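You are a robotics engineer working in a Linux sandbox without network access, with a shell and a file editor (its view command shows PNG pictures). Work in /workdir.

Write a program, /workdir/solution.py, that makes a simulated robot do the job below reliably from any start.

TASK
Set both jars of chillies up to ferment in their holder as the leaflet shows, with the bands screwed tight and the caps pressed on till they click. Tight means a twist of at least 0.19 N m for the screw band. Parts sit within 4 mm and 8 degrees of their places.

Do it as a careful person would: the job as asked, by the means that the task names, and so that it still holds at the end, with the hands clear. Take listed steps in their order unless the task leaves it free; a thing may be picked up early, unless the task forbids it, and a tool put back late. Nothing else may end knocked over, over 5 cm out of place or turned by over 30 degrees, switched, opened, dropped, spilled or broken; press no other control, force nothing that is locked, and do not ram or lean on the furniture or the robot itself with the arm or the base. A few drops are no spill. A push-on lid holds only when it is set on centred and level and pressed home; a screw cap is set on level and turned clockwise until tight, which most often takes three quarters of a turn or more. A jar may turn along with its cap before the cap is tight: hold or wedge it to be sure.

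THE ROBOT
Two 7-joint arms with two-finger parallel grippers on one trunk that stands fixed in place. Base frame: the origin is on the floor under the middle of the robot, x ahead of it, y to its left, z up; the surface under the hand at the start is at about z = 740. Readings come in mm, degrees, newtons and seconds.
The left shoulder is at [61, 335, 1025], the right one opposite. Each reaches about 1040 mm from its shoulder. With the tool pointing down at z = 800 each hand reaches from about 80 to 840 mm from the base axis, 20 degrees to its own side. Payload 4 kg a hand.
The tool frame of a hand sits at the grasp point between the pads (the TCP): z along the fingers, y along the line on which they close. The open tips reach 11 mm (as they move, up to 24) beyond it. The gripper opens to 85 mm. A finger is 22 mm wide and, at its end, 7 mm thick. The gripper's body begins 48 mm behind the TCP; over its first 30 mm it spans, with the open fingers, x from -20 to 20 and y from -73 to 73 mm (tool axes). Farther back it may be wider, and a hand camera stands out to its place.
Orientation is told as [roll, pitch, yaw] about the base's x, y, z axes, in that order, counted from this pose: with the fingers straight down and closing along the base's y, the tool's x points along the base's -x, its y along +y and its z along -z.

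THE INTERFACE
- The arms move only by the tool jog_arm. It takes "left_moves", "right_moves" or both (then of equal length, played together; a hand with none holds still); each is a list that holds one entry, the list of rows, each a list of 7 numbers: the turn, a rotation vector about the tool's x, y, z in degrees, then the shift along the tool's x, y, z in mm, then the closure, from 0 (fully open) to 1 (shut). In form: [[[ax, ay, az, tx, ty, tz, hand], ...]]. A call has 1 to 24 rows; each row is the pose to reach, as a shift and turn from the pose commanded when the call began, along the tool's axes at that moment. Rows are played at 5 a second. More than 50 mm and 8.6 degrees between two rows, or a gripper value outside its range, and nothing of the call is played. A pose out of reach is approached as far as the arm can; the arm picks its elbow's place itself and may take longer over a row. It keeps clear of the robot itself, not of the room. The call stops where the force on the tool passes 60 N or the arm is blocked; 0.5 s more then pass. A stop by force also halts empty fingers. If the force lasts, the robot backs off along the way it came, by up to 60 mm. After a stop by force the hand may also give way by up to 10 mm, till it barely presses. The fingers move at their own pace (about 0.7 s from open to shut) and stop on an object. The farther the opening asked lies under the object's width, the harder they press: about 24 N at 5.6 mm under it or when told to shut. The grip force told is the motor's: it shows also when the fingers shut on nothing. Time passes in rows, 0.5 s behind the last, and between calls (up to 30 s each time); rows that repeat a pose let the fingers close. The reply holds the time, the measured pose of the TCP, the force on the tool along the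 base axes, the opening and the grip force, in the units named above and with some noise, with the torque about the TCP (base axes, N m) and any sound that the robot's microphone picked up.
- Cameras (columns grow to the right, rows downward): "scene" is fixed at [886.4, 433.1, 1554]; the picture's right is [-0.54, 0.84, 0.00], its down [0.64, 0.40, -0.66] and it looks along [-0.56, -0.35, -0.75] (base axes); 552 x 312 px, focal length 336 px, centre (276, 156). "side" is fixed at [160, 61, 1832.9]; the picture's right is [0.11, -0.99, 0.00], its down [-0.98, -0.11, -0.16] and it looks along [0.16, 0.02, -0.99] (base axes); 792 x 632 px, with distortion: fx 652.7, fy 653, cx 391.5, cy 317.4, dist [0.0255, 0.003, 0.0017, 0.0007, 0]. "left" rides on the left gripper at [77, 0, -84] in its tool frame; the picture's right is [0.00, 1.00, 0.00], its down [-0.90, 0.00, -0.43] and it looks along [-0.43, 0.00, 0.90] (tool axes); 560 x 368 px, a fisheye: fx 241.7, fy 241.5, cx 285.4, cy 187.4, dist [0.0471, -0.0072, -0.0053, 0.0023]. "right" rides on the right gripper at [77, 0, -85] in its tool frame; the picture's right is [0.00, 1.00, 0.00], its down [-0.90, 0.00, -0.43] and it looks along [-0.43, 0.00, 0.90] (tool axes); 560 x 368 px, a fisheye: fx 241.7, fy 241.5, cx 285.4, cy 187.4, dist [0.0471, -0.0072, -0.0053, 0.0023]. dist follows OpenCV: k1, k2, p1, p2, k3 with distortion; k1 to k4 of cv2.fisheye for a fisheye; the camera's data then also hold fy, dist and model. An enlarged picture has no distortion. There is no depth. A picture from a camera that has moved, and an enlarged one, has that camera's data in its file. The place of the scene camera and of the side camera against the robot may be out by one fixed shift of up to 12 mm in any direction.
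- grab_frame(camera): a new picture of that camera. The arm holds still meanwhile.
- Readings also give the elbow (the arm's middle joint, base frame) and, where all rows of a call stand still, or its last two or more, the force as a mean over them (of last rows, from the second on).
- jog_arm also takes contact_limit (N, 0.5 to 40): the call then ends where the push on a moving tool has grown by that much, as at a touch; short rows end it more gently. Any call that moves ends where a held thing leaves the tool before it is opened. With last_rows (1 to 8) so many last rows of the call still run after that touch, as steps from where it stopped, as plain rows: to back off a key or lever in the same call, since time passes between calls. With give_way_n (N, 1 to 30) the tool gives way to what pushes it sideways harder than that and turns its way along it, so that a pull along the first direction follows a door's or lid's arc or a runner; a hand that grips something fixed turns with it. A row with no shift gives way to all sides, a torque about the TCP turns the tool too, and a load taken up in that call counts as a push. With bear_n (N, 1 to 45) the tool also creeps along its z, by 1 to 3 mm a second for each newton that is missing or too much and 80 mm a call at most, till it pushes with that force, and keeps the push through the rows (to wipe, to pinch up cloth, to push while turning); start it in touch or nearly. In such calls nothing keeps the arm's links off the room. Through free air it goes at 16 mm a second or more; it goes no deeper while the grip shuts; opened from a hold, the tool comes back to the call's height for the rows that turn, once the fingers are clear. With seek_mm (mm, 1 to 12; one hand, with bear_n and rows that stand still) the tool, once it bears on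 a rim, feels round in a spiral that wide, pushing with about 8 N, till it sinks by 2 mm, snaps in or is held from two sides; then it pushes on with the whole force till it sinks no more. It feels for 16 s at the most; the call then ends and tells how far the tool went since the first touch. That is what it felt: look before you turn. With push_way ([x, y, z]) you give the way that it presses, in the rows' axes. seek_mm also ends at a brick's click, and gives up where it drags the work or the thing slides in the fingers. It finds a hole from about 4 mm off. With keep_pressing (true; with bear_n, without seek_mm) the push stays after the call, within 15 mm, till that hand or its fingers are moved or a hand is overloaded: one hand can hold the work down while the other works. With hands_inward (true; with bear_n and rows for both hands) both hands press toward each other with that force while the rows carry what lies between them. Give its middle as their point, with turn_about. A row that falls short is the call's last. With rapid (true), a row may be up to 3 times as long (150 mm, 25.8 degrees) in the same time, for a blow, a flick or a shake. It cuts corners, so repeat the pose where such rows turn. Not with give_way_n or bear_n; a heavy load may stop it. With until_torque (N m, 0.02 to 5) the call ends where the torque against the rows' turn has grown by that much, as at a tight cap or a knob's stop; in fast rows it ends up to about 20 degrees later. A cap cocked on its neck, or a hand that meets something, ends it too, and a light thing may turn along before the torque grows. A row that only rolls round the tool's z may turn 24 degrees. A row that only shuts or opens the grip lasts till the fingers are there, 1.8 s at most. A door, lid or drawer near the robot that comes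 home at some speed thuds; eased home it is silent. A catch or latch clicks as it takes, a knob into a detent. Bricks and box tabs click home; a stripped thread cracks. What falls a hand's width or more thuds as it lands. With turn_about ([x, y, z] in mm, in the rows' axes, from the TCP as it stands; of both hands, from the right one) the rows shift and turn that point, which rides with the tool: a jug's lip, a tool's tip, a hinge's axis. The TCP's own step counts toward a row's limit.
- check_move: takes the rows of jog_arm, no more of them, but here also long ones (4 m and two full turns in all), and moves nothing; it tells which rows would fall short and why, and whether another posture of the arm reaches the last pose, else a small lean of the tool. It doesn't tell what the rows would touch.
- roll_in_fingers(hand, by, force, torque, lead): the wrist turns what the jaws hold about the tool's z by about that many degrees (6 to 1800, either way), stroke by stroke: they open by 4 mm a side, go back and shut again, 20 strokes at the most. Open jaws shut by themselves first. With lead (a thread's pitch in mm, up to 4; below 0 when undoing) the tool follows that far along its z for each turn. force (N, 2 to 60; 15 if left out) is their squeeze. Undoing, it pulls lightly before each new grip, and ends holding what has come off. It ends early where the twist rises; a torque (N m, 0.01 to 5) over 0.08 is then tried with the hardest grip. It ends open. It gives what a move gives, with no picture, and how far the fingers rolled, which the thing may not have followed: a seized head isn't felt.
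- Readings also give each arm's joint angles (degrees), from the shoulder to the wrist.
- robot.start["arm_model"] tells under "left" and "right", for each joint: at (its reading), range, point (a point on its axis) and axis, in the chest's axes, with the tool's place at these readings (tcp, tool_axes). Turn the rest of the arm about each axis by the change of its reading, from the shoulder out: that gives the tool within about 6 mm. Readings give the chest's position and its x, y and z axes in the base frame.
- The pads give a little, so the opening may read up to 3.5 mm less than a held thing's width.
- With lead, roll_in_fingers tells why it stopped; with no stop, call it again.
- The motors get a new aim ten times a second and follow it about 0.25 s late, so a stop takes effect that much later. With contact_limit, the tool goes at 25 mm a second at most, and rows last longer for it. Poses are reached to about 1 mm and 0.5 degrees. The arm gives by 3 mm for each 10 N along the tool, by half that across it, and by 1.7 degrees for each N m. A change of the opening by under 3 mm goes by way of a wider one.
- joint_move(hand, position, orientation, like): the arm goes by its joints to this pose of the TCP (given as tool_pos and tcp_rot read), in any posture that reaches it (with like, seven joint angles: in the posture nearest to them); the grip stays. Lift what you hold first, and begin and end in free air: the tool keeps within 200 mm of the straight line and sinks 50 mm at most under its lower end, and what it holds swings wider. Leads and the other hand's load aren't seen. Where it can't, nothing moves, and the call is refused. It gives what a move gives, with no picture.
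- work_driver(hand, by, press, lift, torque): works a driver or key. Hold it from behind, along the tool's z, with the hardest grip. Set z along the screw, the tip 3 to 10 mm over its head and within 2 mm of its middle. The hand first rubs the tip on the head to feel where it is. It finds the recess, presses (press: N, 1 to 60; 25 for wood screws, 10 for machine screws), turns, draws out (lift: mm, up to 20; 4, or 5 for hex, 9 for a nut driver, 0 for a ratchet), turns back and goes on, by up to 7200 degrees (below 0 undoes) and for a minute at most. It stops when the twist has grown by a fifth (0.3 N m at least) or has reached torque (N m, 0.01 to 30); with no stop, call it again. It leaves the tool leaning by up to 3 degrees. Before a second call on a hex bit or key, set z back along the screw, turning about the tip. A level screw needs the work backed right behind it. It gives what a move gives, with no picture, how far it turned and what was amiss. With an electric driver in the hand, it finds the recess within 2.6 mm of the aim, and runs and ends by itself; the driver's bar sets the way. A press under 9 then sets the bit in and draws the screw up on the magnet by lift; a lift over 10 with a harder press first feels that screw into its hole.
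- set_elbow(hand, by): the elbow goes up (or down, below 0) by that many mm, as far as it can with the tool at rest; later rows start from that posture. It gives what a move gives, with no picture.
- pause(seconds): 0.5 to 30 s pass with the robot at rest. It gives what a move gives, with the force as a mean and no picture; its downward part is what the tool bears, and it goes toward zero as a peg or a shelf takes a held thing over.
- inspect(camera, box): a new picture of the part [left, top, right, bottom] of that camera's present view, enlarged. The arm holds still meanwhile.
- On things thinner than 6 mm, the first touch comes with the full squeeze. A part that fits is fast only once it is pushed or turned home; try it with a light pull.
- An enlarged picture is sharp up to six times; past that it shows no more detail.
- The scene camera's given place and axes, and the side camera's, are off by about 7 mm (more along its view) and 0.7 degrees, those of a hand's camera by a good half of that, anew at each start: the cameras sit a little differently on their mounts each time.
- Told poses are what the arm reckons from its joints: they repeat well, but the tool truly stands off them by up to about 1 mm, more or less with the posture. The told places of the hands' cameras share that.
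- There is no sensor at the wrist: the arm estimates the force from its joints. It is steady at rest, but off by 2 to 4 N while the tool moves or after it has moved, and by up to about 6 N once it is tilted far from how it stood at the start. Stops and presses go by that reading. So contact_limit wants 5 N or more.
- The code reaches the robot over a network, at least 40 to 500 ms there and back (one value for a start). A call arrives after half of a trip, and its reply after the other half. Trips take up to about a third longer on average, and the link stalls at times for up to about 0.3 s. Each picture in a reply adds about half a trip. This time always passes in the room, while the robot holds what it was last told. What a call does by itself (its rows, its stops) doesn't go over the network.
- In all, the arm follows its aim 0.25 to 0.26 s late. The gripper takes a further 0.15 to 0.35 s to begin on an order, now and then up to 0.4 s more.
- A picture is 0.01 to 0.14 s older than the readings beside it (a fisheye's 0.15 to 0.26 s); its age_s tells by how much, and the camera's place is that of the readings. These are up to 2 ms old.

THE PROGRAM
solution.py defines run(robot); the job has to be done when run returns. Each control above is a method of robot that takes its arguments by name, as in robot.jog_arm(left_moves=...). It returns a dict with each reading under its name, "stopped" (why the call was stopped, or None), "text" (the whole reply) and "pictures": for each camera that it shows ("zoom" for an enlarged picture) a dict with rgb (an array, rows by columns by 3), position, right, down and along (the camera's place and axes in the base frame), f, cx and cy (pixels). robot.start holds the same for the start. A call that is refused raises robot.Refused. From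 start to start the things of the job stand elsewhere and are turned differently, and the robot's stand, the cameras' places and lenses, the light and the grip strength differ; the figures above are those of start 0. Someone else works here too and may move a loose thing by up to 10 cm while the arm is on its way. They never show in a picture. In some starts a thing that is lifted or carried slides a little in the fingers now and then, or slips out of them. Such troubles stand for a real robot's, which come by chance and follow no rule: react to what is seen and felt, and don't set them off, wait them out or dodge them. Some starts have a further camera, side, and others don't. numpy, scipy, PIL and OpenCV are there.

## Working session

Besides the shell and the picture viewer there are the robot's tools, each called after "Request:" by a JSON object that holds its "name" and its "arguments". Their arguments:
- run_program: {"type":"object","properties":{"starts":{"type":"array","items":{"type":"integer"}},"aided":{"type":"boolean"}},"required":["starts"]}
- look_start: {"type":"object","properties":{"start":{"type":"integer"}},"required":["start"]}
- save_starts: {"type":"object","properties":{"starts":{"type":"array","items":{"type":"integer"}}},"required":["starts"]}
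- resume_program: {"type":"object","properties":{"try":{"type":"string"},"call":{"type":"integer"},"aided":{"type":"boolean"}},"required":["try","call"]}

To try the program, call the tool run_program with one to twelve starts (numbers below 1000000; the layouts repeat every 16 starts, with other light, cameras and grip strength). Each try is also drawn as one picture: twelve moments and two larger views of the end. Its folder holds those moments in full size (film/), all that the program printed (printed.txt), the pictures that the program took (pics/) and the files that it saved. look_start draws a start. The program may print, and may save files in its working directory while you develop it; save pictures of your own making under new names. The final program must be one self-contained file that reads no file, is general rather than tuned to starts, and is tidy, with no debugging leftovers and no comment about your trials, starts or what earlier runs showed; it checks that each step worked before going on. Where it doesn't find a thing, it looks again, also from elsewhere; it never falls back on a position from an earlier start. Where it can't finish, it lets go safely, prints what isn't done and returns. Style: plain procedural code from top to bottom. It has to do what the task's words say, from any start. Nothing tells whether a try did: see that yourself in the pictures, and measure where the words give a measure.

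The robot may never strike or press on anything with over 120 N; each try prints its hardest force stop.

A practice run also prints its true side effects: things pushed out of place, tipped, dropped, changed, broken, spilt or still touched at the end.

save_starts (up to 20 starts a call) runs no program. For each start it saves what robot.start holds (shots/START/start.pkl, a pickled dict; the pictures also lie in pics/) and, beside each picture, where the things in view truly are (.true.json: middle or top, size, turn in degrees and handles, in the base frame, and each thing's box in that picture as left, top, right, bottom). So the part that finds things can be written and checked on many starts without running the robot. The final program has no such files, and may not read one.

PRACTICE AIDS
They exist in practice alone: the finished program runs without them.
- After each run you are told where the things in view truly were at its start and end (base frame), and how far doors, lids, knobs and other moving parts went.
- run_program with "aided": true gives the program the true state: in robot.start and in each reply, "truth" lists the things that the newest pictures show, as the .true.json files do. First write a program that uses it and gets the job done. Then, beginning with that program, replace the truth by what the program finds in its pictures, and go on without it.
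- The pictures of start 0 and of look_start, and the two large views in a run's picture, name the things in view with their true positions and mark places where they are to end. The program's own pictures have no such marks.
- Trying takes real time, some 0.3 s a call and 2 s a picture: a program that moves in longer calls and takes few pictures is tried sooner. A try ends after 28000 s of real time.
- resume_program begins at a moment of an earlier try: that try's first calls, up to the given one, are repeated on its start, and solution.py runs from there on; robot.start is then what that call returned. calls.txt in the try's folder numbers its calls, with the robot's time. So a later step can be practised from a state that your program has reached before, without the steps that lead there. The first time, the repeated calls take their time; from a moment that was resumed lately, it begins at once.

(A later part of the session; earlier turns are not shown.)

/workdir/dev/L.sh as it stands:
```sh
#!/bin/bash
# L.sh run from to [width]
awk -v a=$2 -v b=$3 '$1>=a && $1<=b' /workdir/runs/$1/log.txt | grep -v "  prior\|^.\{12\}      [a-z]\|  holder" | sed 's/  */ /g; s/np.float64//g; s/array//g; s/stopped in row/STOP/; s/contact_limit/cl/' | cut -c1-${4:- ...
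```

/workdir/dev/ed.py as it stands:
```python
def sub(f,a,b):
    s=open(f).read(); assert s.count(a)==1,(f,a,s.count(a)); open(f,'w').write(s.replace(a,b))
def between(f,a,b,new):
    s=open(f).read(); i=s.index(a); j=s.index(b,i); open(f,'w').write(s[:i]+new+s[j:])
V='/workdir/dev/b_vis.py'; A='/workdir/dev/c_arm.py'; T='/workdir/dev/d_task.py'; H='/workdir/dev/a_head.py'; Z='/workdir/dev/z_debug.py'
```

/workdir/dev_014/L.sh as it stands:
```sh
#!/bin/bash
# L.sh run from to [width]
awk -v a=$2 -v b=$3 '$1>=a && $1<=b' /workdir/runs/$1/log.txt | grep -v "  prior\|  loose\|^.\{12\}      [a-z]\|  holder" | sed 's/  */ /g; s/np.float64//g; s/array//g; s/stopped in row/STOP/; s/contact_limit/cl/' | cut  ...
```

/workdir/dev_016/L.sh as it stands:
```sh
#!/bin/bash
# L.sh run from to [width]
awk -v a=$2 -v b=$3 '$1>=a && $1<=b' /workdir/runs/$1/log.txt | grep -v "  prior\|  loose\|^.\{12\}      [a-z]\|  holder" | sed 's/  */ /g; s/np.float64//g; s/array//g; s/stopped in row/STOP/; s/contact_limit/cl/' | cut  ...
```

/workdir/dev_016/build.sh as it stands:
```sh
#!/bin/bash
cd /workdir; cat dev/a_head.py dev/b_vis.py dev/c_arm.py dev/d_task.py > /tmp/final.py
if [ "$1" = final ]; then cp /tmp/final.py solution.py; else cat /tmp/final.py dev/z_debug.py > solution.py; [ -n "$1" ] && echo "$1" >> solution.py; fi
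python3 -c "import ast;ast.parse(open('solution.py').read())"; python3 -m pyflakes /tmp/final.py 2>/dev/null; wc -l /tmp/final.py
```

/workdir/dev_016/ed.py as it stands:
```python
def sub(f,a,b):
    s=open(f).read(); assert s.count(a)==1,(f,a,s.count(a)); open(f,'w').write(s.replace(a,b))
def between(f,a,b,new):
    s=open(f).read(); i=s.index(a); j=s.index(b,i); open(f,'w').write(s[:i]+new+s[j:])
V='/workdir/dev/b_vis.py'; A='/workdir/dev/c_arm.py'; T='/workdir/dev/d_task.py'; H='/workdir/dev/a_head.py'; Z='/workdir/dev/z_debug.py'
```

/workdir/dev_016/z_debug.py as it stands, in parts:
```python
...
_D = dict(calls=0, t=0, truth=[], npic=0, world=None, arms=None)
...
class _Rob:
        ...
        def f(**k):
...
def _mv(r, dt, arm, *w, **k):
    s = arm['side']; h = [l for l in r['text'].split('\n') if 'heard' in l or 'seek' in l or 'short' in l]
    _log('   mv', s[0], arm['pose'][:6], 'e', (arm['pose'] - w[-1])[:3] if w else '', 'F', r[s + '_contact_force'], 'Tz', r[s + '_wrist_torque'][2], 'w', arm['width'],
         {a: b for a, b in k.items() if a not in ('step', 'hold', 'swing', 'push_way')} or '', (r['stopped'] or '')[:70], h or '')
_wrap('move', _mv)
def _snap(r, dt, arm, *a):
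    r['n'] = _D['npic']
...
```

```bash
cd /workdir && dev/L.sh 016_start124 185 385 230 | grep -v "MEAS\|loose"
```

```text
 185 400.6 mv r [ 538.9 -46.4 844.2 -179.8 0.2 0.1] e [-0.6 0.2 21.2] F [-1.6, -0.6, -1.5] Tz -0.03 w 56.0 {'cl': 6} STOP 14 (right hand): the force on the tool changed by as mu 
 186 401.8 mv r [ 538.8 -46.3 844.2 -179.8 0.2 0.1] e [-0.1 0.1 21.2] F [-1.9, -0.8, -1.6] Tz -0.03 w 56.0 {'cl': 7} STOP 3 (right hand): the force on the tool changed by as muc 
 186 401.8 LOWER above 21.2 foot [538.2 -46.8 18.2]
 187 419.0 mv r [ 540.5 -49.5 844.2 -180.6 0.2 -0.3] e F [0.7, 1.3, 5.2] Tz 0.07 w 56.0 {'seek_mm': 3, 'bear_n': 12} ['right hand out of reach, approached as far as the arm can: row 3 (row 3: joint 1 at its end (1 is at the should
 188 420.2 mv r [ 539.7 -50.6 865.7 -179.6 0.2 -0.3] e [-0.8 -1.1 -3.5] F [-1.8, -1.7, -2.2] Tz 0.05 w 56.0 
 189 421.8 mv r [ 531.9 -46. 881.9 -180.2 -0.1 0.4] e [-0.1 -0.1 -0.5] F [-1.3, -0.7, -2.1] Tz -0.08 w 56.0 
 190 421.8 HELD green jar [531.2 -46.3 818. ] tilt 1.2 score 0.78 | err [ 0.3 -1.2 -0. ] tilt 1 yaw 134.0 tool [-0.2 0.2 63.9] [ 0.8 -0.1]
 191 421.8 TARGET [569.9 -45.9] pocket [569.9 -45.9]
 192 423.0 mv r [ 539. -47.5 880.1 -180.2 0.1 -0. ] e [-29.2 -1.7 31.2] F [-3.2, -0.6, -3.4] Tz 0.02 w 56.0 ['right hand out of reach, approached as far as the arm can: row 1 (row 1: joint 1 at its end (1 is at the shoulder); shor
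 193 426.6 mv r [ 538.8 -47.3 844.1 -180.2 0.1 -0. ] e [-0.2 0.2 21.2] F [-2.0, -1.8, -1.3] Tz 0.03 w 56.0 {'cl': 6} STOP 15 (right hand): the force on the tool changed by as mu 
 194 427.8 mv r [ 538.7 -47.2 844.1 -180.2 0.1 -0. ] e [-0.1 0.1 21.2] F [-1.9, -2.0, -1.2] Tz 0.03 w 56.0 {'cl': 7} STOP 3 (right hand): the force on the tool changed by as muc 
 194 427.8 LOWER above 21.2 foot [538.5 -47.3 18.2]
 195 445.0 mv r [ 541.8 -46.7 844.1 -179.6 0.2 -0.1] e F [-2.6, 1.3, 3.8] Tz 0.06 w 56.0 {'seek_mm': 3, 'bear_n': 12} ['right hand out of reach, approached as far as the arm can: row 3 (row 3: joint 1 at its end (1 is at the shoul
 196 446.2 mv r [ 541.4 -47.9 865.6 -178.6 0.4 0.2] e [-0.4 -1.2 -3.5] F [-1.9, -2.3, -3.8] Tz -0.09 w 56.0 
 197 448.0 mv r [ 534.1 -46.6 883.2 -180.4 0.1 -0.2] e [ 2.1 -0.7 0.9] F [-1.5, -0.2, -5.0] Tz -0.1 w 56.0 
 198 448.0 HELD green jar [534.3 -47. 819. ] tilt 0.5 score 0.75 | err [-0.2 -0.9 -0. ] tilt 0 yaw 134.0 tool [-0. 0.5 64.2] [ 0.7 -0.2]
 199 448.0 TARGET [570.1 -46.1] pocket [570.1 -46.1]
 200 449.2 mv r [ 538.7 -47. 880.3 -180.3 0.1 -0.2] e [-30.5 -2.1 31.1] F [-1.1, -1.4, -3.5] Tz -0.06 w 56.0 ['right hand out of reach, approached as far as the arm can: row 1 (row 1: joint 1 at its end (1 is at the shoulder); sho
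 201 452.8 mv r [ 539.5 -47.1 844. -180.4 0.1 -0.2] e [ 0.8 -0.1 20.8] F [-1.5, -2.0, -1.4] Tz -0.04 w 56.0 {'cl': 6} STOP 15 (right hand): the force on the tool changed by as mu 
 202 454.0 mv r [ 539.5 -47.1 844. -180.4 0.1 -0.2] e [ 0. 0. 20.8] F [-1.5, -2.1, -2.1] Tz -0.01 w 56.0 {'cl': 7} STOP 3 (right hand): the force on the tool changed by as muc 
 202 454.0 LOWER above 20.8 foot [539.7 -47.5 17.8]
 203 471.2 mv r [ 539.6 -50.6 844.1 -181.3 0.1 -0.8] e F [2.2, -1.1, 4.1] Tz -0.06 w 56.0 {'seek_mm': 3, 'bear_n': 12} ['right hand out of reach, approached as far as the arm can: row 3 (row 3: joint 1 at its end (1 is at the shou
 204 472.4 mv r [ 537.8 -51.1 865.6 -180.3 0.3 -0. ] e [-1.8 -0.5 -3.5] F [-1.8, 0.0, -6.8] Tz -0.11 w 56.0 
 205 474.1 mv r [ 533.5 -46.3 882.9 -180.3 -0.2 -0.4] e [ 1.5 -0.4 0.3] F [-2.4, -0.4, -3.8] Tz -0.04 w 56.0 
 206 474.1 HELD green jar [534.2 -46.9 818.9] tilt 0.5 score 0.77 | err [ 0.5 -0.6 -0.1] tilt 0 yaw 134.0 tool [ 0.2 0.4 64. ] [ 0.8 -0.2]
 207 474.1 TARGET [570.4 -45.9] pocket [570.4 -45.9]
 208 475.3 mv r [ 533.6 -46.4 883. -180.3 -0.2 -0.4] e [-35.7 0.3 34. ] F [-2.4, -0.2, -3.7] Tz -0.01 w 56.0 ['right hand out of reach, approached as far as the arm can: row 1 (row 1: joint 1 at its end (1 is at the shoulder); sho
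 209 479.1 mv r [ 534. -46.6 844. -180.3 -0.2 -0.4] e [ 0.4 -0.2 21. ] F [-2.2, -1.3, -1.6] Tz 0.05 w 56.0 {'cl': 6} STOP 16 (right hand): the force on the tool changed by as mu 
 210 480.4 mv r [ 534. -46.7 843.9 -180.3 -0. -0.5] e [ 0. -0.1 20.9] F [-2.4, -0.7, -2.5] Tz 0.11 w 56.0 {'cl': 7} STOP 4 (right hand): the force on the tool changed by as muc 
 210 480.4 LOWER above 20.9 foot [534.8 -47.1 17.9]
 211 497.7 mv r [ 534.6 -50.5 844.1 -181. 0.1 -0.9] e F [0.1, -1.3, 3.6] Tz -0.08 w 56.0 {'seek_mm': 3, 'bear_n': 12} ['right hand out of reach, approached as far as the arm can: row 3 (row 3: joint 1 at its end (1 is at the shoul
 212 498.9 mv r [ 533.5 -50.5 865.3 -179.9 -0.2 -0.3] e [-1.1 0. -3.8] F [-2.0, -0.2, -4.1] Tz -0.01 w 56.0 
 212 498.9 PRINT green jar: the green jar does not go into its place
 213 500.1 mv r [ 533.1 -49.7 905.6 -179.9 -0.2 -0.3] e [-0.4 0.8 0.3] F [-0.2, -2.0, -4.3] Tz 0.02 w 56.0 
 214 502.6 mv r [ 459.4 -151.6 838.4 -179.9 0.1 -1. ] e [ 0.1 -0.9 -0.6] F [-1.8, -0.5, -3.7] Tz 0.03 w 56.0 
 215 502.6 HELD green jar [ 460.2 -151.8 774.4] tilt 0.1 score 0.83 | err [ 0.1 -0.8 -0.6] tilt 1 yaw 135.0 tool [-0.4 0.3 64. ] [ 0.9 -0.1]
 216 503.8 mv r [ 459.9 -150.5 823. -179.8 0.1 -1. ] e [ 0.2 0.2 -1. ] F [-1.5, -0.4, -2.7] Tz 0.02 w 56.0 
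 217 505.7 mv r [ 460. -150.9 814.1 -179.9 0.1 -0.9] e [ 0.3 -0.2 2.1] F [-2.6, -2.0, -2.5] Tz 0.09 w 56.0 {'cl': 6} STOP 5 (right hand): the force on the tool changed by as muc 
 217 505.7 LOWER above 3.1 foot [ 460.7 -151.1 -11.9]
 218 507.1 mv r [ 460.1 -150.9 814.2 -179.9 0.1 -1. ] e F [-2.3, -1.9, -0.9] Tz 0.05 w 72.8 
 219 508.3 mv r [ 459.7 -150.9 849.8 -179.9 0.1 -1. ] e [-0.3 0. 0.7] F [-3.3, -0.3, -2.1] Tz -0.08 w 72.8 
 220 511.7 mv r [ 299.2 -440.8 1078.8 -179.8 0.2 -0.4] e [-0.8 -0.8 -1.2] F [-0.4, -1.5, -0.9] Tz 0.04 w 72.8 
 221 511.7 grasp (([ 460.7, -151.1, 814.3, -270. , 0. , -0. , 0. ]), 76) cpu 0.3
 222 517.0 mv l [ 462. -150.6 913.9 -269.9 0. -0. ] e [ 1.3 0.5 -0.5] F [1.3, 0.0, 1.0] Tz 0.1 w 76.4 
 224 517.0 CLOSE green jar [ 461.6 -150.6 749.9] tilt 0.2 score 0.92 | err [ 0.7 -0.7 -0.1] tilt 0 yaw 135.0 cpu 1.0
 225 517.0 grasp (([ 461.6, -150.6, 814.3, -270. , 0. , -0. , 0. ]), 76) cpu 0.2
 226 520.8 mv l [ 461.8 -150.7 881.8 -269.9 -0.1 -0. ] e [ 0.2 -0.1 0.5] F [0.4, 0.7, 0.9] Tz 0.06 w 76.4 
 228 524.6 mv l [ 462.3 -150.2 814.1 -269.9 0. -0. ] e [ 0.3 0.6 -0.2] F [0.5, 0.8, -0.4] Tz 0.03 w 76.4 {'cl': 8} 
 229 526.6 mv l [ 462.3 -150.3 814.5 -269.9 0. -0. ] e F [1.0, 1.1, 0.0] Tz 0.0 w 56.0 
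 230 527.6 mv l [ 462. -150.6 844.7 -269.9 0. -0. ] e [-0.1 0. 0.5] F [1.3, -0.4, -1.6] Tz -0.07 w 56.0 
 231 532.6 mv l [ 532.7 -46.2 882.1 -180.3 0.1 0.1] e [ 0.3 -0.3 -0.4] F [0.0, 1.0, -1.1] Tz 0.11 w 56.0 
 232 532.6 HELD green jar [531.8 -46.3 818.2] tilt 0.5 score 0.80 | err [ 1.1 -0.7 0.2] tilt 0 yaw -136.0 tool [-0.8 0.2 63.9] [0.3 0.3]
 233 532.6 TARGET [570.5 -45.2] pocket [570.5 -45.2]
 234 534.8 mv l [ 571.5 -44.6 849. -179.9 -0.2 -0.2] e [0.5 0. 0.1] F [0.4, -0.6, -0.6] Tz 0.03 w 56.0 
 235 537.5 mv l [ 571.5 -44.6 826.5 -179.9 -0.2 -0.2] e [0.3 0. 3.7] F [0.2, 1.0, 0.0] Tz 0.08 w 56.0 {'cl': 6} STOP 9 (left hand): the force on the tool changed by as much 
 235 537.5 LOWER above 3.6 foot [570.9 -45.1 0.6]
 236 538.9 mv l [ 571.6 -44.6 826.6 -179.9 -0.2 -0.2] e F [0.6, 1.8, 2.1] Tz 0.05 w 72.8 
 237 540.1 mv l [ 571.6 -44.1 861.3 -179.9 -0.3 -0.2] e [ 0.1 0.5 -0.2] F [0.3, 2.4, 1.3] Tz 0.01 w 72.8 
 238 541.9 mv l [ 554.6 -45.6 930.5 -179.9 0.1 0. ] e [-0.7 -0.4 0. ] F [1.1, 0.1, 0.3] Tz 0.0 w 72.8 
 239 541.9 PLACED green jar [570.4 -45.6 762. ] tilt 0.1 score 0.71 | err [ 0.5 -0.6 -0. ] tilt 0 yaw -135.0 shift [-0.1 -0.4 -0. ]
 239 541.9 ===== red jar red jar
 240 541.9 grasp (([ 595.5, 180.7, 814.3, -180. , 0. , -0. , 0. ]), 76) cpu 0.4
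 241 545.1 mv l [ 595.8 180.2 914.8 -179.9 0.1 -0.1] e [ 0.3 -0.5 0.1] F [0.2, 1.7, 0.4] Tz -0.02 w 76.8 
 243 545.1 CLOSE red jar [594.7 182.5 748.4] tilt 0.4 score 0.64 | err [-0.2 -0.2 -1.6] tilt 0 yaw 75.0 cpu 0.6
 244 545.1 grasp (([ 594.7, 182.5, 814.3, -180. , 0. , -0. , 0. ]), 76) cpu 0.4
 245 547.8 mv l [ 595.1 182.6 880.4 -179.9 0.1 -0.1] e [0.4 0.1 0.5] F [-0.5, 1.7, 0.6] Tz 0.1 w 76.8 
 247 551.6 mv l [ 594.4 182.4 813.8 -179.9 0.1 0. ] e [-0.2 -0.5 -0.5] F [0.3, 1.6, 1.2] Tz 0.02 w 76.8 {'cl': 8} 
 248 553.5 mv l [ 594.8 182.3 814.2 -180.2 0.1 -0.1] e F [-0.2, 2.4, 1.1] Tz 0.0 w 56.0 
 249 554.5 mv l [ 595.1 182.3 845. -180.2 0.1 -0. ] e [ 0.6 -0.4 0.8] F [-1.0, 1.3, -1.0] Tz -0.06 w 56.0 
 250 556.9 mv l [ 532.6 65.1 882.5 -180.2 0.1 -0. ] e [0.2 0.3 0.2] F [0.3, 2.2, -1.2] Tz -0.05 w 56.0 
 251 556.9 HELD red jar [532.9 64.4 817.6] tilt 0.4 score 0.68 | err [ 0.2 -0.6 -0.4] tilt 0 yaw 75.0 tool [ 0.3 0.8 64.9] [ 0.4 -0.1]
 252 556.9 TARGET [570.1 64.9] pocket [570.1 64.9]
 253 559.4 mv l [ 569.4 66.1 850. -180.3 0.1 -0.5] e [-0. 0.5 0.1] F [1.8, -0.9, -0.9] Tz 0.04 w 56.0 
 254 562.1 mv l [ 569.4 65.4 826.5 -180.3 0.1 -0.5] e [-0. -0.3 2.7] F [-0.7, 1.0, -0.2] Tz 0.13 w 56.0 {'cl': 6} STOP 9 (left hand): the force on the tool changed by as much 
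 254 562.1 LOWER above 2.6 foot [570.3 64.7 -0.4]
 255 563.5 mv l [ 569.5 65.4 826.6 -180.3 0.1 -0.5] e F [-0.4, 1.4, 1.2] Tz 0.12 w 72.8 
 256 564.7 mv l [ 569.2 65.8 861.9 -180.3 -0. -0.5] e [-0.2 0.4 0.4] F [-1.2, 0.1, 0.0] Tz 0.02 w 72.8 
 257 566.5 mv l [ 555.2 65.2 930.2 -180.3 -0. -0.1] e [ 0.2 0.2 -0.3] F [1.1, -0.6, 0.6] Tz -0.01 w 72.8 
 258 566.5 PLACED red jar [570.8 64.5 762. ] tilt 0.0 score 0.62 | err [ 0.8 -0.5 -0. ] tilt 0 yaw 75.0 shift [ 0.6 -0.4 -0. ]
 258 566.5 ===== red jar weight
 259 566.5 grasp (([ 574.2, 404.8, 785.3, -241.7, -16.6, 7.4, 0. ]), 32) cpu 0.3
 260 570.8 mv l [ 580.6 420.6 857.3 -241.3 -16.7 7.3] e [-0.7 -0.3 -0.7] F [1.0, 0.0, -0.2] Tz -0.04 w 32.9 
 262 570.8 CLOSE weight [571.7 394. 749. ] tilt 25.3 score 0.97 | err [ 0.7 -0.4 0.8] tilt 25 yaw -56.0 cpu 0.5
 263 570.8 grasp (([ 571.7, 411. , 785.1, -240. , -25.3, 0. , 0. ]), 32) cpu 0.3
 264 573.8 mv l [ 571.3 434.5 857.9 -239.9 -25.2 -0.1] e [-0.4 -0. -0.1] F [1.2, -0.6, 0.9] Tz -0.02 w 32.9 
 266 573.8 CLOSE weight [571.6 394.3 748.7] tilt 25.3 score 0.97 | err [ 0.6 -0.1 0.4] tilt 25 yaw -56.0 cpu 0.6
 267 573.8 grasp (([ 571.6, 411.4, 784.7, -239.9, -25.3, -0. , 0. ]), 32) cpu 0.3
 268 576.6 mv l [ 571. 420.8 804. -239.9 -25.3 -0. ] e [-0.6 0. -0.6] F [1.0, -1.6, 2.6] Tz -0.03 w 32.9 
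 270 578.6 mv l [ 571.5 411.2 784.9 -239.9 -25.3 -0. ] e [-0.1 -0.2 -0.2] F [0.9, -0.1, 2.2] Tz 0.01 w 32.9 {'cl': 8} 
 271 580.2 mv l [ 571.4 411.1 784.7 -239.9 -25.3 -0. ] e F [1.5, -0.5, 2.0] Tz 0.0 w 14.1 
 272 581.2 mv l [ 571.3 411.5 815.3 -239.8 -25.1 -0.1] e [-0.3 0.1 0.3] F [-0.9, -0.7, 0.6] Tz -0.02 w 14.1 
 273 585.5 mv l [ 531.2 65.2 939.2 -180. -0.1 0.1] e [-0.9 0.3 -0.2] F [0.6, 1.8, 0.1] Tz 0.01 w 14.1 
 274 585.5 HELD weight [523.5 66.3 896.6] tilt 16.6 score 0.64 | err [ 0.1 -0.7 1. ] tilt 17 yaw -2.0 tool [-7.6 -1.2 42.6] [15.6 4.6]
 275 585.5 TARGET [570. 64.3] pocket [570. 64.3]
 277 588.9 mv l [ 567. 68.8 935.7 -208. -11.7 -11.6] e [-0.3 0.4 0.6] F [0.4, -0.3, 2.3] Tz -0.04 w 14.1 
 278 590.3 mv l [ 567. 68.2 910.7 -208. -11.4 -11.9] e [-0.3 -0.2 0.6] F [-0.3, 0.1, 1.0] Tz 0.01 w 14.1 
 279 593.0 mv l [ 566.9 68.3 881.1 -208. -11.4 -11.9] e [-0.3 -0. -0.4] F [1.7, 0.9, 2.2] Tz -0.08 w 14.1 {'cl': 6} 
 279 593.0 LOWER above -0.8 foot [569.7 64.3 76. ]
 280 594.4 mv l [ 566.9 68.3 881.5 -208. -11.4 -11.9] e F [1.1, 0.3, 2.1] Tz -0.05 w 18.4 
 281 595.6 mv l [ 566.4 68.4 917. -208. -11.4 -11.9] e [-0.7 0.1 0.6] F [0.8, 0.3, -0.1] Tz -0.12 w 18.4 
 282 597.5 mv l [ 563. 67.5 945.1 -208. 0.1 0. ] e [-0.2 -0.4 0.1] F [1.8, -0.3, 1.7] Tz -0.05 w 18.4 
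 283 597.5 PLACED weight [570.4 63.9 832.5] tilt 0.2 score 0.98 | err [ 0.4 -0. 0.5] tilt 0 yaw -32.0 shift [ 0.4 -0.4 0.5]
 283 597.5 ===== green jar weight
 284 602.1 mv l [ 301.5 440. 1079.1 -208. -0.1 0. ] e [ 1.5 0. -0.9] F [0.7, 0.6, 0.8] Tz 0.03 w 18.4 
 285 602.1 grasp (([ 662.3, -352.3, 789.9, -180. , 0. , -0. , 0. ]), 32) cpu 0.2
 286 606.5 mv r [ 663.3 -352.8 858.3 -179.9 -0.1 -0.1] e [ 1. -0.5 0.3] F [-2.0, -0.8, -0.7] Tz -0.06 w 32.9 
 288 606.5 CLOSE weight [ 662. -352.2 750.4] tilt 0.3 score 0.94 | err [ 0. -0.3 0.4] tilt 0 yaw 61.0 cpu 1.5
 289 606.5 grasp (([ 662. , -352.2, 789.9, -180. , 0. , -0. , 0. ]), 32) cpu 0.2
 290 610.1 mv r [ 663. -352.2 812.6 -179.9 -0.1 -0.1] e [1. 0. 0.3] F [-1.3, 0.8, 0.4] Tz 0.06 w 32.9 
 292 612.1 mv r [ 662.5 -352.2 789.6 -179.9 -0.1 -0.1] e [ 0.5 0.1 -0.3] F [-0.4, -1.7, -0.3] Tz 0.07 w 32.9 {'cl': 8} 
 293 613.5 mv r [ 662.6 -352.1 790.1 -179.9 -0.1 -0.1] e F [-0.8, -1.7, 0.4] Tz 0.07 w 14.1 
 294 614.5 mv r [ 662.3 -352.9 819.7 -179.9 0. -0.1] e [ 0.2 -0.6 -0.1] F [0.6, -2.5, -0.4] Tz -0.03 w 14.1 
 295 618.1 mv r [ 535.5 -51.6 940. -179.9 0. -0. ] e [ 3.3 -5.9 -0.1] F [-1.5, -0.9, -0.4] Tz 0.03 w 14.1 ['right hand out of reach, approached as far as the arm can: row 15 (row 15: joint 1 at its end (1 is at the shoulder); shor
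 296 618.1 HELD weight [534.8 -51.6 901.6] tilt 1.1 score 0.73 | err [ 0.9 -0.8 0.6] tilt 1 yaw 61.0 tool [-0.7 0. 38.4] [0.7 0.8]
 297 618.1 TARGET [570. -45.9] pocket [570. -45.9]
 298 619.4 mv r [ 539.4 -53. 939.2 -180.5 0.3 0.1] e [-30.8 -7.7 33.8] F [-2.6, -0.8, -0.5] Tz 0.04 w 14.1 ['right hand out of reach, approached as far as the arm can: row 1 (row 1: joint 1 at its end (1 is at the shoulder); short
 299 623.1 mv r [ 539.1 -52. 901.6 -180.5 0.2 -0.1] e [-0.3 1. 21.6] F [-1.1, -1.9, -0.8] Tz 0.05 w 14.1 {'cl': 6} STOP 16 (right hand): the force on the tool changed by as mu 
 300 624.3 mv r [ 539. -52. 901.6 -180.5 0.2 -0.1] e [-0.1 0. 21.6] F [-1.3, -2.1, -1.1] Tz 0.06 w 14.1 {'cl': 7} STOP 3 (right hand): the force on the tool changed by as muc 
 300 624.3 LOWER above 21.6 foot [538.3 -51.9 101.2]
 301 625.5 mv r [ 538.7 -52.6 926.5 -180.5 0.2 -0.1] e [-0.3 -0.6 -0.1] F [-1.8, -1.3, -2.9] Tz -0.08 w 14.1 
 302 626.7 mv r [ 538.3 -51.8 939. -180.5 0.2 -0.1] e [ 6.1 -6.1 0.2] F [0.8, -2.5, -2.5] Tz -0.04 w 14.1 ['right hand out of reach, approached as far as the arm can: row 3 (row 3: joint 1 at its end (1 is at the shoulder); short 
 302 626.7 PRINT green jar: the right arm fell short
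 303 627.7 mv r [ 538.5 -52.2 953. -180.5 0.2 -0.1] e [ 0.2 -0.4 -26. ] F [0.4, -0.5, -2.9] Tz 0.05 w 14.1 ['right hand out of reach, approached as far as the arm can: row 2 (row 2: joint 1 at its end (1 is at the shoulder); short
 304 630.5 mv r [ 460.7 -149.6 812.2 -180.9 -0.4 -0.8] e [ 0.5 0.7 -1.2] F [-1.9, -1.8, -0.6] Tz 0.07 w 14.1 
 305 630.5 HELD weight [ 460.7 -150.4 773.3] tilt 0.9 score 0.77 | err [ 0.5 -1.3 0.3] tilt 1 yaw 60.0 tool [-0.6 0.5 38.9] [-0. 0.1]
 306 631.7 mv r [ 460.6 -150.9 799.3 -180.4 -0.3 -0.1] e [ 0.1 -0.5 0.4] F [-1.1, -1.2, -1.2] Tz 0.07 w 14.1 
 307 633.5 mv r [ 460.6 -150.2 790. -180.4 -0.3 -0.1] e [0.1 0.2 4.5] F [-2.3, 0.6, 0.0] Tz 0.1 w 14.1 {'cl': 6} STOP 5 (right hand): the force on the tool changed by as muc 
 307 633.5 LOWER above 4.1 foot [ 460.1 -150.9 -10.9]
 308 634.9 mv r [ 460.7 -150.3 790. -180.4 -0.3 -0.1] e F [-2.1, 0.6, -0.6] Tz 0.1 w 18.4 
 309 636.1 mv r [ 460.7 -151.5 824.9 -180.4 -0.3 -0.2] e [ 0.1 -1.3 -0.1] F [-1.2, -1.5, -2.1] Tz -0.04 w 18.4 
 310 636.1 grasp (([ 460.1, -150.9, 789.9, -180. , 0. , -0. , 0. ]), 32) cpu 0.3
 311 638.1 mv r [ 459.7 -150.5 857.6 -179.9 0.2 0.1] e [-0.4 0.4 -0.4] F [-1.0, 0.2, -0.5] Tz 0.01 w 31.5 
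 313 638.1 CLOSE weight [ 459.9 -150.7 750.5] tilt 0.3 score 0.95 | err [ 0. -0.7 0.5] tilt 0 yaw 60.0 cpu 0.6
 314 638.1 grasp (([ 459.9, -150.7, 789.9, -180. , 0. , -0. , 0. ]), 32) cpu 0.3
 315 640.8 mv r [ 460.3 -150.1 812.9 -179.9 0.1 0.1] e [0.4 0.6 0.4] F [-1.6, -0.5, -1.2] Tz -0.1 w 31.5 
 317 642.9 mv r [ 459.8 -150.6 789.3 -179.8 0.1 0.1] e [-0.2 0.1 -0.6] F [-1.3, -0.5, -1.3] Tz -0.1 w 31.5 {'cl': 8} 
 318 644.5 mv r [ 460. -150.8 789.6 -179.9 0.1 0.1] e F [-0.9, -0.7, -1.9] Tz -0.08 w 14.1 
 319 645.5 mv r [ 459.9 -150.6 819.5 -179.9 0.1 0.1] e [-0. 0.1 -0.2] F [-1.1, -0.6, -2.6] Tz -0.03 w 14.1 
 320 648.1 mv r [ 529.5 -50.4 940. -180.3 -0.1 -0.3] e [-2.5 -4.5 0.4] F [-3.5, -1.3, -0.8] Tz 0.08 w 14.1 ['right hand out of reach, approached as far as the arm can: row 9 (row 9: joint 1 at its end (1 is at the shoulder); short
 321 648.1 HELD weight [530. -50.9 900.8] tilt 0.4 score 0.80 | err [-0.1 -0.9 0.8] tilt 0 yaw 60.0 tool [ 0.3 0.5 39.2] [ 0. -0.2]
 322 648.1 TARGET [570.1 -45.8] pocket [570.1 -45.8]
 323 649.3 mv r [ 534.5 -50.8 938.6 -180.3 -0.1 -0.2] e [-35.3 -5.3 32.4] F [-2.9, -0.6, -0.1] Tz 0.03 w 14.1 ['right hand out of reach, approached as far as the arm can: row 1 (row 1: joint 1 at its end (1 is at the shoulder); sh
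 324 653.2 mv r [ 534.7 -50.7 901.7 -180.3 -0.1 -0.2] e [ 0.2 0.1 21.8] F [-1.0, -1.2, 0.6] Tz -0.04 w 14.1 {'cl': 6} STOP 16 (right hand): the force on the tool changed by as mu 
 325 654.4 mv r [ 534.4 -50.5 901.6 -180.3 -0.1 -0.5] e [-0.3 0.2 21.7] F [-0.7, -1.2, 0.1] Tz -0.01 w 14.1 {'cl': 7} STOP 3 (right hand): the force on the tool changed by as muc 
 325 654.4 LOWER above 21.7 foot [535. -51. 100.4]
 326 655.6 mv r [ 534.7 -50.8 926.8 -180.3 0.4 -0.2] e [ 0.3 -0.3 0.2] F [0.4, -1.7, -2.1] Tz 0.03 w 14.1 
 327 656.8 mv r [ 534.7 -51.1 938.5 -180.8 0.3 -0.2] e [ 2.7 -5.2 -0.8] F [-1.1, -1.0, -1.0] Tz 0.04 w 14.1 ['right hand out of reach, approached as far as the arm can: row 3 (row 3: joint 1 at its end (1 is at the shoulder); shor
 328 656.8 HELD weight [535.3 -51.1 899.4] tilt 0.2 score 0.78 | err [ 0.4 -1.1 0.4] tilt 0 yaw 59.0 tool [ 0.5 0.2 39.1] [ 0.3 -0.2]
 329 656.8 TARGET [570.2 -45.8] pocket [570.2 -45.8]
 330 658.0 mv r [ 538.6 -51.1 937.6 -180.8 0.3 -0.1] e [-31. -5.4 31.5] F [-3.1, -0.7, -0.8] Tz 0.02 w 14.1 ['right hand out of reach, approached as far as the arm can: row 1 (row 1: joint 1 at its end (1 is at the shoulder); shor
 331 661.7 mv r [ 539. -51.4 901.4 -180.8 0.3 -0.2] e [ 0.4 -0.3 21.4] F [-0.5, -1.9, 1.5] Tz 0.04 w 14.1 {'cl': 6} STOP 15 (right hand): the force on the tool changed by as mu 
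 332 662.9 mv r [ 538.9 -51.3 901.3 -180.8 0.3 -0.2] e [-0.1 0.1 21.4] F [0.3, -2.4, 1.0] Tz 0.03 w 14.1 {'cl': 7} STOP 3 (right hand): the force on the tool changed by as muc 
 332 662.9 LOWER above 21.4 foot [539.5 -51.3 100.2]
 333 664.1 mv r [ 538.6 -51.3 926.4 -180.8 0.4 -0.2] e [-0.3 0. 0.1] F [-0.5, -2.2, -2.9] Tz -0.09 w 14.1 
 334 665.3 mv r [ 538. -50.8 939.3 -180.8 0.3 -0.2] e [ 6. -4.9 0.1] F [-1.6, -2.2, -2.1] Tz -0.1 w 14.1 ['right hand out of reach, approached as far as the arm can: row 3 (row 3: joint 1 at its end (1 is at the shoulder); short b
 335 665.3 HELD weight [538.7 -51.1 900.7] tilt 0.4 score 0.82 | err [ 0.8 -1.1 0.7] tilt 0 yaw 59.0 tool [ 0.6 0.5 38.6] [ 0.6 -0.2]
 336 665.3 TARGET [570.2 -46. ] pocket [570.2 -46. ]
 337 666.5 mv r [ 544.5 -51. 936.6 -180.8 0.6 -0.6] e [-25.7 -5.3 31. ] F [-2.3, -1.7, -0.7] Tz 0.0 w 14.1 ['right hand out of reach, approached as far as the arm can: row 1 (row 1: joint 1 at its end (1 is at the shoulder); short
 338 670.0 mv r [ 544.3 -50.8 901.5 -180.8 0.6 -0.6] e [-0.2 0.2 21.5] F [-0.5, -1.5, -0.1] Tz 0.07 w 14.1 {'cl': 6} STOP 14 (right hand): the force on the tool changed by as mu 
 339 671.2 mv r [ 544.1 -50.7 901.5 -180.8 0.6 -0.6] e [-0.2 0.1 21.5] F [0.0, -1.9, -0.8] Tz 0.05 w 14.1 {'cl': 7} STOP 3 (right hand): the force on the tool changed by as muc 
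 339 671.2 LOWER above 21.5 foot [545.1 -50.8 100.9]
 340 672.4 mv r [ 544.2 -51.2 926.8 -180.8 0.6 -0.6] e [ 0.1 -0.5 0.3] F [-1.2, -0.2, -2.3] Tz 0.0 w 14.1 
 341 673.6 mv r [ 538.5 -50.2 938.3 -180.8 0.6 -0.6] e [ 6.5 -4.3 -0.6] F [-1.9, -1.7, -2.8] Tz 0.02 w 14.1 ['right hand out of reach, approached as far as the arm can: row 3 (row 3: joint 1 at its end (1 is at the shoulder); shor
 342 673.6 HELD weight [539.2 -50.2 899.8] tilt 0.2 score 0.82 | err [ 0.2 -1.2 0.8] tilt 1 yaw 59.0 tool [ 0.3 0.4 38.5] [ 0.6 -0.4]
 343 673.6 TARGET [570.1 -45.8] pocket [570.1 -45.8]
 344 675.0 mv r [ 542.8 -50. 936.7 -180.8 0.7 -0.5] e [-25.5 -4.3 31.2] F [-2.8, -0.9, -2.0] Tz -0.06 w 14.1 ['right hand out of reach, approached as far as the arm can: row 1 (row 1: joint 1 at its end (1 is at the shoulder); sho
 345 678.6 mv r [ 542.6 -50.1 901.5 -180.8 0.6 -0.6] e [-0.2 -0.1 21.5] F [-1.3, -1.7, -0.5] Tz 0.04 w 14.1 {'cl': 6} STOP 15 (right hand): the force on the tool changed by as mu 
 346 679.9 mv r [ 542.5 -50. 901.5 -180.8 0.6 -0.6] e [-0.1 0.1 21.5] F [-0.6, -1.6, -1.0] Tz 0.04 w 14.1 {'cl': 7} STOP 3 (right hand): the force on the tool changed by as muc 
 346 679.9 LOWER above 21.5 foot [543.2 -50. 101. ]
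 347 681.1 mv r [ 542.5 -50.8 926.3 -180.8 0.6 -0.6] e [ 0. -0.8 -0.2] F [0.2, 0.0, -1.7] Tz -0.07 w 14.1 
 348 682.3 mv r [ 541.2 -50.1 938.7 -180.8 0.6 -0.6] e [ 9.2 -4.2 -0. ] F [-0.8, -1.8, -1.5] Tz -0.15 w 14.1 ['right hand out of reach, approached as far as the arm can: row 3 (row 3: joint 1 at its end (1 is at the shoulder); sho
 348 682.3 PRINT green jar: the right arm fell short
 349 683.3 mv r [ 541.3 -51.3 959.4 -181.3 1.1 -0.3] e [ 0.1 -1.2 -19.3] F [-0.8, -1.1, -1.4] Tz -0.01 w 14.1 ['right hand out of reach, approached as far as the arm can: row 2 (row 2: joint 1 at its end (1 is at the shoulder); sh
 350 686.3 mv r [ 459.7 -151.2 813.5 -181.3 0.2 -0.7] e [ 0.4 -0.5 0. ] F [-1.6, -1.4, -2.4] Tz -0.04 w 14.1 
 351 686.3 HELD weight [ 460.3 -151.4 774.6] tilt 0.4 score 0.91 | err [ 0.2 -1.4 0.6] tilt 1 yaw 58.0 tool [ 0.1 0.3 38.9] [ 0.3 -0.2]
 352 687.5 mv r [ 459.7 -151. 798.3 -181.3 0.2 -0.7] e [-0. -0.4 -0.6] F [-0.8, -2.2, 0.3] Tz 0.06 w 14.1 
 353 689.3 mv r [ 460.4 -150.8 789.7 -181.3 0.2 -0.7] e [ 0.7 -0.2 3.2] F [-0.4, -1.0, 0.3] Tz -0.04 w 14.1 {'cl': 6} STOP 5 (right hand): the force on the tool changed by as muc 
 353 689.3 LOWER above 3.8 foot [ 461. -151. -11.2]
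 354 690.9 mv r [ 460. -150.9 789.6 -181.3 0.4 -0. ] e F [-0.2, -1.2, -0.6] Tz -0.03 w 18.4 
 355 692.1 mv r [ 460.2 -151.5 824.9 -181.3 0.4 -0. ] e [-0.2 -0.7 0.2] F [-1.2, -1.7, -1.4] Tz 0.05 w 18.4 
 356 695.7 mv r [ 299. -439.4 1079.8 -181.1 0.1 -0.6] e [-1. 0.6 -0.2] F [-0.9, -0.4, -1.4] Tz -0.01 w 18.4 
 357 695.7 grasp (([ 461. , -151. , 789.9, -210. , 0. , -0. , 0. ]), 32) cpu 0.3
 358 702.0 mv l [ 461.6 -151.3 858.9 -210. -0. -0.1] e [ 0.6 -0.3 0.9] F [1.0, 0.6, 1.3] Tz 0.01 w 31.5 
 360 702.0 CLOSE weight [ 460.7 -150.7 750.4] tilt 0.3 score 0.99 | err [ 0.8 -0.6 0.4] tilt 0 yaw 58.0 cpu 0.5
 361 702.0 grasp (([ 460.7, -150.7, 789.9, -210. , 0. , -0. , 0. ]), 32) cpu 0.3
 362 704.5 mv l [ 460.2 -150.7 812.6 -210. 0. -0. ] e [-0.5 -0. 0.3] F [-0.3, 0.8, 0.3] Tz 0.04 w 31.5 
 364 706.5 mv l [ 460.6 -150.4 790.2 -210. 0. -0. ] e [-0.2 0.3 0.3] F [0.1, 0.4, -0.2] Tz 0.06 w 31.5 {'cl': 8} 
 365 708.1 mv l [ 461.3 -151. 790.3 -210. 0. -0. ] e F [-0.4, 1.6, 0.1] Tz 0.03 w 14.1 
 366 709.1 mv l [ 461.1 -150.6 820.9 -210. 0. -0. ] e [ 0.3 -0. 0.9] F [-0.4, 1.9, -0.1] Tz 0.0 w 14.1 
 367 712.4 mv l [ 532.1 -45.6 940.3 -180.1 -0.1 0.1] e [0. 0.2 0. ] F [1.1, 1.5, -0.7] Tz -0.02 w 14.1 
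 368 712.4 HELD weight [530.9 -46.3 900.8] tilt 0.6 score 0.79 | err [ 1. -0.2 0.8] tilt 0 yaw 88.0 tool [-1.2 0.6 39.5] [ 0.3 -0.4]
 369 712.4 TARGET [569.9 -45.4] pocket [569.9 -45.4]
 370 714.6 mv l [ 571.2 -45.5 905.7 -180.2 0.3 -0.3] e [ 0.3 -0.5 -0.8] F [1.7, 3.0, 0.6] Tz 0.08 w 14.1 
 371 717.0 mv l [ 570.8 -44.9 880.1 -180.1 0.3 -0.3] e [-0.2 0.3 -0.4] F [0.1, -0.3, -0.2] Tz 0.04 w 14.1 {'cl': 6} 
 371 717.0 LOWER above 0.1 foot [569.9 -45.3 78.6]
 372 718.4 mv l [ 570.8 -44.9 880.4 -180.2 0.3 -0.3] e F [1.2, 0.5, 1.0] Tz 0.02 w 19.6 
 373 719.6 mv l [ 571.1 -45.4 916.1 -180.2 0.2 -0.3] e [ 0.2 -0.3 0.7] F [1.7, 1.4, 0.3] Tz 0.04 w 19.6 
 374 721.2 mv l [ 562.4 -44.9 945.1 -180.1 0. 0.2] e [0.2 0.5 0.1] F [0.8, 1.6, -0.8] Tz -0.02 w 19.6 
 375 721.2 PLACED weight [571.5 -44.2 832.6] tilt 0.3 score 0.98 | err [ 0.6 -0.1 0.6] tilt 0 yaw 87.0 shift [1.6 1.2 0.6]
 375 721.2 CENTRE [-1.6 -1.2 -0.6]
 376 723.0 mv l [ 572. -43.9 912.4 -180.1 0. 0.2] e [0.3 0.2 0.3] F [0.7, 2.6, 2.1] Tz 0.03 w 0.0 
 377 724.2 mv l [ 571.9 -44.1 890.1 -180.1 0. 0.2] e [0.2 0. 0. ] F [2.0, -0.9, 1.0] Tz -0.01 w 0.0 
 378 726.0 mv l [ 571.7 -44.2 881.9 -180.1 0.1 0.2] e [ 0. -0.1 3.8] F [0.3, 2.1, 1.7] Tz 0.03 w 0.0 {'cl': 6} STOP 5 (left hand): the force on the tool changed by as much 
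 379 727.2 mv l [ 571.5 -44.2 881.9 -180.1 -0.4 -0.3] e F [1.5, 0.7, 6.9] Tz 0.05 w 0.0 {'bear_n': 6} 
 380 728.8 mv l [ 571.4 -44.3 881.9 -180.1 -0.2 -0.3] e [1.5 1.1 0. ] F [2.9, 2.4, 5.8] Tz 0.0 w 0.0 {'bear_n': 6} 
 381 730.0 mv l [ 570.8 -44.6 881.9 -180.1 -0.1 -0.1] e F [0.8, 2.9, 3.1] Tz 0.02 w 0.0 {'bear_n': 3} 
 382 731.4 mv l [ 569. -45.1 914.8 -180.1 -0.1 0. ] e [-1.8 -0.5 -2.1] F [-0.3, 0.4, 0.3] Tz -0.06 w 0.0 
 383 733.1 mv l [ 562.9 -45. 945.2 -180.1 -0.1 0. ] e [0.7 0.4 0.2] F [-0.4, 1.4, 0.6] Tz 0.02 w 0.0 
 384 733.1 PLACED weight [570.7 -45. 832.4] tilt 0.2 score 0.94 | err [ 0.7 -1. 0.4] tilt 0 yaw 87.0 shift [0.7 0.4 0.4]
 384 733.1 ===== green jar lid
 385 738.1 mv l [ 299.6 438.9 1080.7 -180.1 0.3 -0.2] e [-0.4 -1.1 0.7] F [0.5, -0.4, 1.6] Tz 0.01 w 0.0 
```

```bash
cd /workdir && python3 - <<'E'
exec(open('/workdir/dev/ed.py').read())
sub(Z,"""(r['stopped'] or '')[:70], h or '')""","""(r['stopped'] or '')[:70], h or '')
    with open('joints.txt', 'a') as f: f.write('%d %s %s %s %s %s\\n' % (_D['calls'], s, np.round(arm['pose'][:6]).astype(int).tolist(), np.round(r[s + '_joint angles']).astype(int).tolist(), np.round(r[s + '_elbow']).astype(int).tolist(), _tb.extract_stack()[-3].name))""")
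E
dev/build.sh "_ONLY_SURVEY=1"; dev/L.sh 016_start124 0 89 150 | grep " mv "
```

```text
1440 /tmp/final.py
 1 2.2 mv r [ 299.6 -440. 1079.7 -323.7 -0.3 -0.3] e [-0.4 0. -0.3] F [0.4, -1.3, -0.2] Tz 0.12 w 85.1 
 3 10.4 mv l [ 450.2 99.5 1100.5 -89.9 -0.1 -0.1] e [ 0.2 -0.5 0.5] F [0.2, -1.7, 0.5] Tz 0.02 w 85.1 
 5 13.3 mv l [ 571.4 38.6 1005.8 -89.9 -0.1 -0.1] e [ 0.1 -0.5 0.2] F [1.6, 0.2, 1.6] Tz 0.01 w 85.1 
 7 15.1 mv l [571.6 3.2 906.7 -89.9 -0.1 -0.1] e [ 0.3 0. -0.2] F [1.5, 1.0, -0.2] Tz -0.05 w 85.1 
 9 18.5 mv l [ 571.2 3.1 906.7 -180. 0. 0.3] e [-0.1 -0.1 -0.2] F [0.6, -0.2, -0.5] Tz -0.11 w 85.1 
 11 21.9 mv l [ 571.2 3. 906.6 -270.1 0.1 -0.2] e [-0.1 -0.2 -0.3] F [1.9, 0.0, 1.0] Tz 0.02 w 85.1 
 13 23.6 mv l [ 570.8 -32.6 1005.8 -270.2 0.1 -0.2] e [-0.5 0.1 0.2] F [1.7, 0.3, 0.6] Tz -0.01 w 85.1 
 15 27.9 mv l [ 465.7 9.1 937.2 -359.8 0.1 0.1] e [-0.4 -0.3 0.6] F [-0.2, 1.6, 1.2] Tz -0.04 w 85.1 
 18 37.1 mv l [ 520.5 126.7 1079.5 -90.1 0. 0.2] e [ 0.4 -0.2 -0.2] F [0.6, 0.3, 2.5] Tz -0.07 w 85.1 
 20 39.3 mv l [ 520.1 326.7 1079.7 -90.2 0.1 0.1] e [ 0.3 -0.2 -0. ] F [-0.6, 0.8, -0.7] Tz -0.04 w 85.1 
 22 42.0 mv l [ 301.9 439.4 1080.8 -90.2 0.1 0.1] e [ 1.9 -0.6 0.8] F [0.3, -0.3, 1.0] Tz -0.04 w 85.1 
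 23 46.5 mv r [ 569.9 9.5 907.1 -270.3 0.1 0.1] e [-0.3 -0. 0.2] F [-2.2, -2.0, 0.6] Tz 0.04 w 85.1 
 25 48.3 mv r [ 570. -26.9 1005.8 -269.8 0.1 0. ] e [-0.2 -0.5 0.2] F [-2.2, -0.9, -1.2] Tz 0.02 w 85.1 
 27 51.7 mv r [ 570.6 10. 907.5 -179.9 -0. 0.1] e [0.4 0.5 0.6] F [-1.6, -1.1, 0.3] Tz 0.04 w 85.1 
 29 55.1 mv r [ 570.5 45.4 1005.7 -90.1 0. -0. ] e [0.3 0.1 0.1] F [-0.4, -1.4, 0.4] Tz -0.11 w 85.1 
 31 56.9 mv r [570. 9.2 907.4 -90.2 0.1 -0. ] e [-0.2 -0.2 0.5] F [-2.2, -0.5, -0.8] Tz -0.19 w 85.1 
 34 64.0 mv r [ 520.9 -108.4 1079.7 -269.8 0.2 -0.1] e [ 0.2 -0.2 -0. ] F [-0.6, -0.2, -1.3] Tz -0.04 w 85.1 
 36 66.2 mv r [ 520.9 -308.5 1080. -269.9 0.2 -0.1] e [ 0.1 -0.3 0.3] F [-0.5, -0.9, -0.1] Tz 0.0 w 85.1 
 38 68.7 mv r [ 520.7 -107.7 1078.8 -269.9 0. -0. ] e [ 0. 0.5 -0.9] F [-1.9, -1.9, 0.9] Tz 0.0 w 85.1 
 49 79.4 mv r [ 520.3 -308.3 1079.7 -269.9 0. -0.1] e [-0.5 -0.1 -0. ] F [-0.9, 0.2, -1.4] Tz 0.04 w 85.1 
 62 96.0 mv r [ 299.9 -439.2 1080. -269.9 0. -0.2] e [-0.1 0.8 0. ] F [-0.8, -1.8, -1.5] Tz 0.01 w 85.1 
 63 98.8 mv l [ 521.6 126.5 1080.1 -90.2 0. 0.2] e [ 1.1 -0.3 0.4] F [1.0, -0.8, 0.5] Tz -0.05 w 85.1 
 73 109.6 mv l [ 520.7 327. 1080.2 -89.8 0. -0. ] e [0.3 0.2 0.5] F [0.6, 1.6, 1.5] Tz 0.0 w 85.1 
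 80 122.7 mv l [ 430.2 321.4 1079.9 -269.9 -0.1 -0.2] e [-0.2 -0.4 0.2] F [2.3, 0.7, -0.1] Tz 0.0 w 85.1 
 83 131.2 mv l [ 610.6 141.8 1080.2 -269.9 -0.1 -0.1] e [ 0.1 -0.1 0.5] F [0.5, 0.2, 1.8] Tz -0.02 w 85.1 
 86 139.1 mv l [ 299.1 439.8 1080.4 -269.8 -0.2 -0.5] e [-0.9 -0.2 0.4] F [0.8, 0.7, 1.0] Tz -0.06 w 85.1 
 87 144.5 mv r [ 431.7 -303.5 1080.1 -90.1 -0.2 0.2] e [ 0.9 -0.2 0.4] F [-2.0, -1.1, -0.5] Tz -0.05 w 85.1 
```

Request:
{"name": "run_program", "arguments": {"starts": [124], "aided": true}}

```text
start 124: the program ran to its end; ended at 140 s after 87 calls; force stops 0; side effects: none; picture: runs/017_start124/film.png
truly, at the start (base frame, mm): red chilli jar middle [595.0, 183.0, 800.0], turned 75.0 degrees; pickling weight middle [571.0, 398.0, 761.0], turned -56.0 degrees; grommet lid middle [431.0, 257.0, 762.0], turned -68.0 degrees; airlock cup middle [372.0, 111.0, 783.0], turned 64.0 degrees; airlock bell middle [364.0, 329.0, 768.0], turned -70.0 degrees; green chilli jar middle [532.0, -163.0, 800.0], turned -136.0 degrees; pickling weight middle [662.0, -352.0, 763.0], turned 61.0 degrees; grommet lid middle [344.0, -134.0, 757.0], turned -135.0 degrees; airlock cup middle [486.0, 15.0, 766.0], turned -95.0 degrees; airlock bell middle [494.0, -341.0, 768.0], turned -169.0 degrees; screw band middle [511.0, 219.0, 758.0], turned 105.0 degrees; airlock cap middle [653.0, 372.0, 756.0], turned 152.0 degrees; screw band middle [563.0, -354.0, 758.0], turned 72.0 degrees; airlock cap middle [374.0, -246.0, 756.0], turned 150.0 degrees; brown drumette middle [670.0, -438.0, 758.0], turned -176.0 degrees; yellow drumette middle [670.0, -499.0, 759.0], turned -2.0 degrees
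truly, at the end (base frame, mm): red chilli jar middle [595.0, 183.0, 800.0], turned 75.0 degrees; pickling weight middle [571.0, 398.0, 761.0], turned -56.0 degrees; grommet lid middle [431.0, 257.0, 762.0], turned -68.0 degrees; airlock cup middle [372.0, 111.0, 783.0], turned 64.0 degrees; airlock bell middle [364.0, 329.0, 768.0], turned -70.0 degrees; green chilli jar middle [532.0, -163.0, 800.0], turned -136.0 degrees; pickling weight middle [662.0, -352.0, 763.0], turned 61.0 degrees; grommet lid middle [344.0, -134.0, 757.0], turned -135.0 degrees; airlock cup middle [486.0, 15.0, 766.0], turned -95.0 degrees; airlock bell middle [494.0, -341.0, 768.0], turned -169.0 degrees; screw band middle [511.0, 219.0, 758.0], turned 105.0 degrees; airlock cap middle [653.0, 372.0, 756.0], turned 152.0 degrees; screw band middle [563.0, -354.0, 758.0], turned 72.0 degrees; airlock cap middle [374.0, -246.0, 756.0], turned 150.0 degrees; brown drumette middle [670.0, -438.0, 758.0], turned -176.0 degrees; yellow drumette middle [670.0, -499.0, 759.0], turned -2.0 degrees
```

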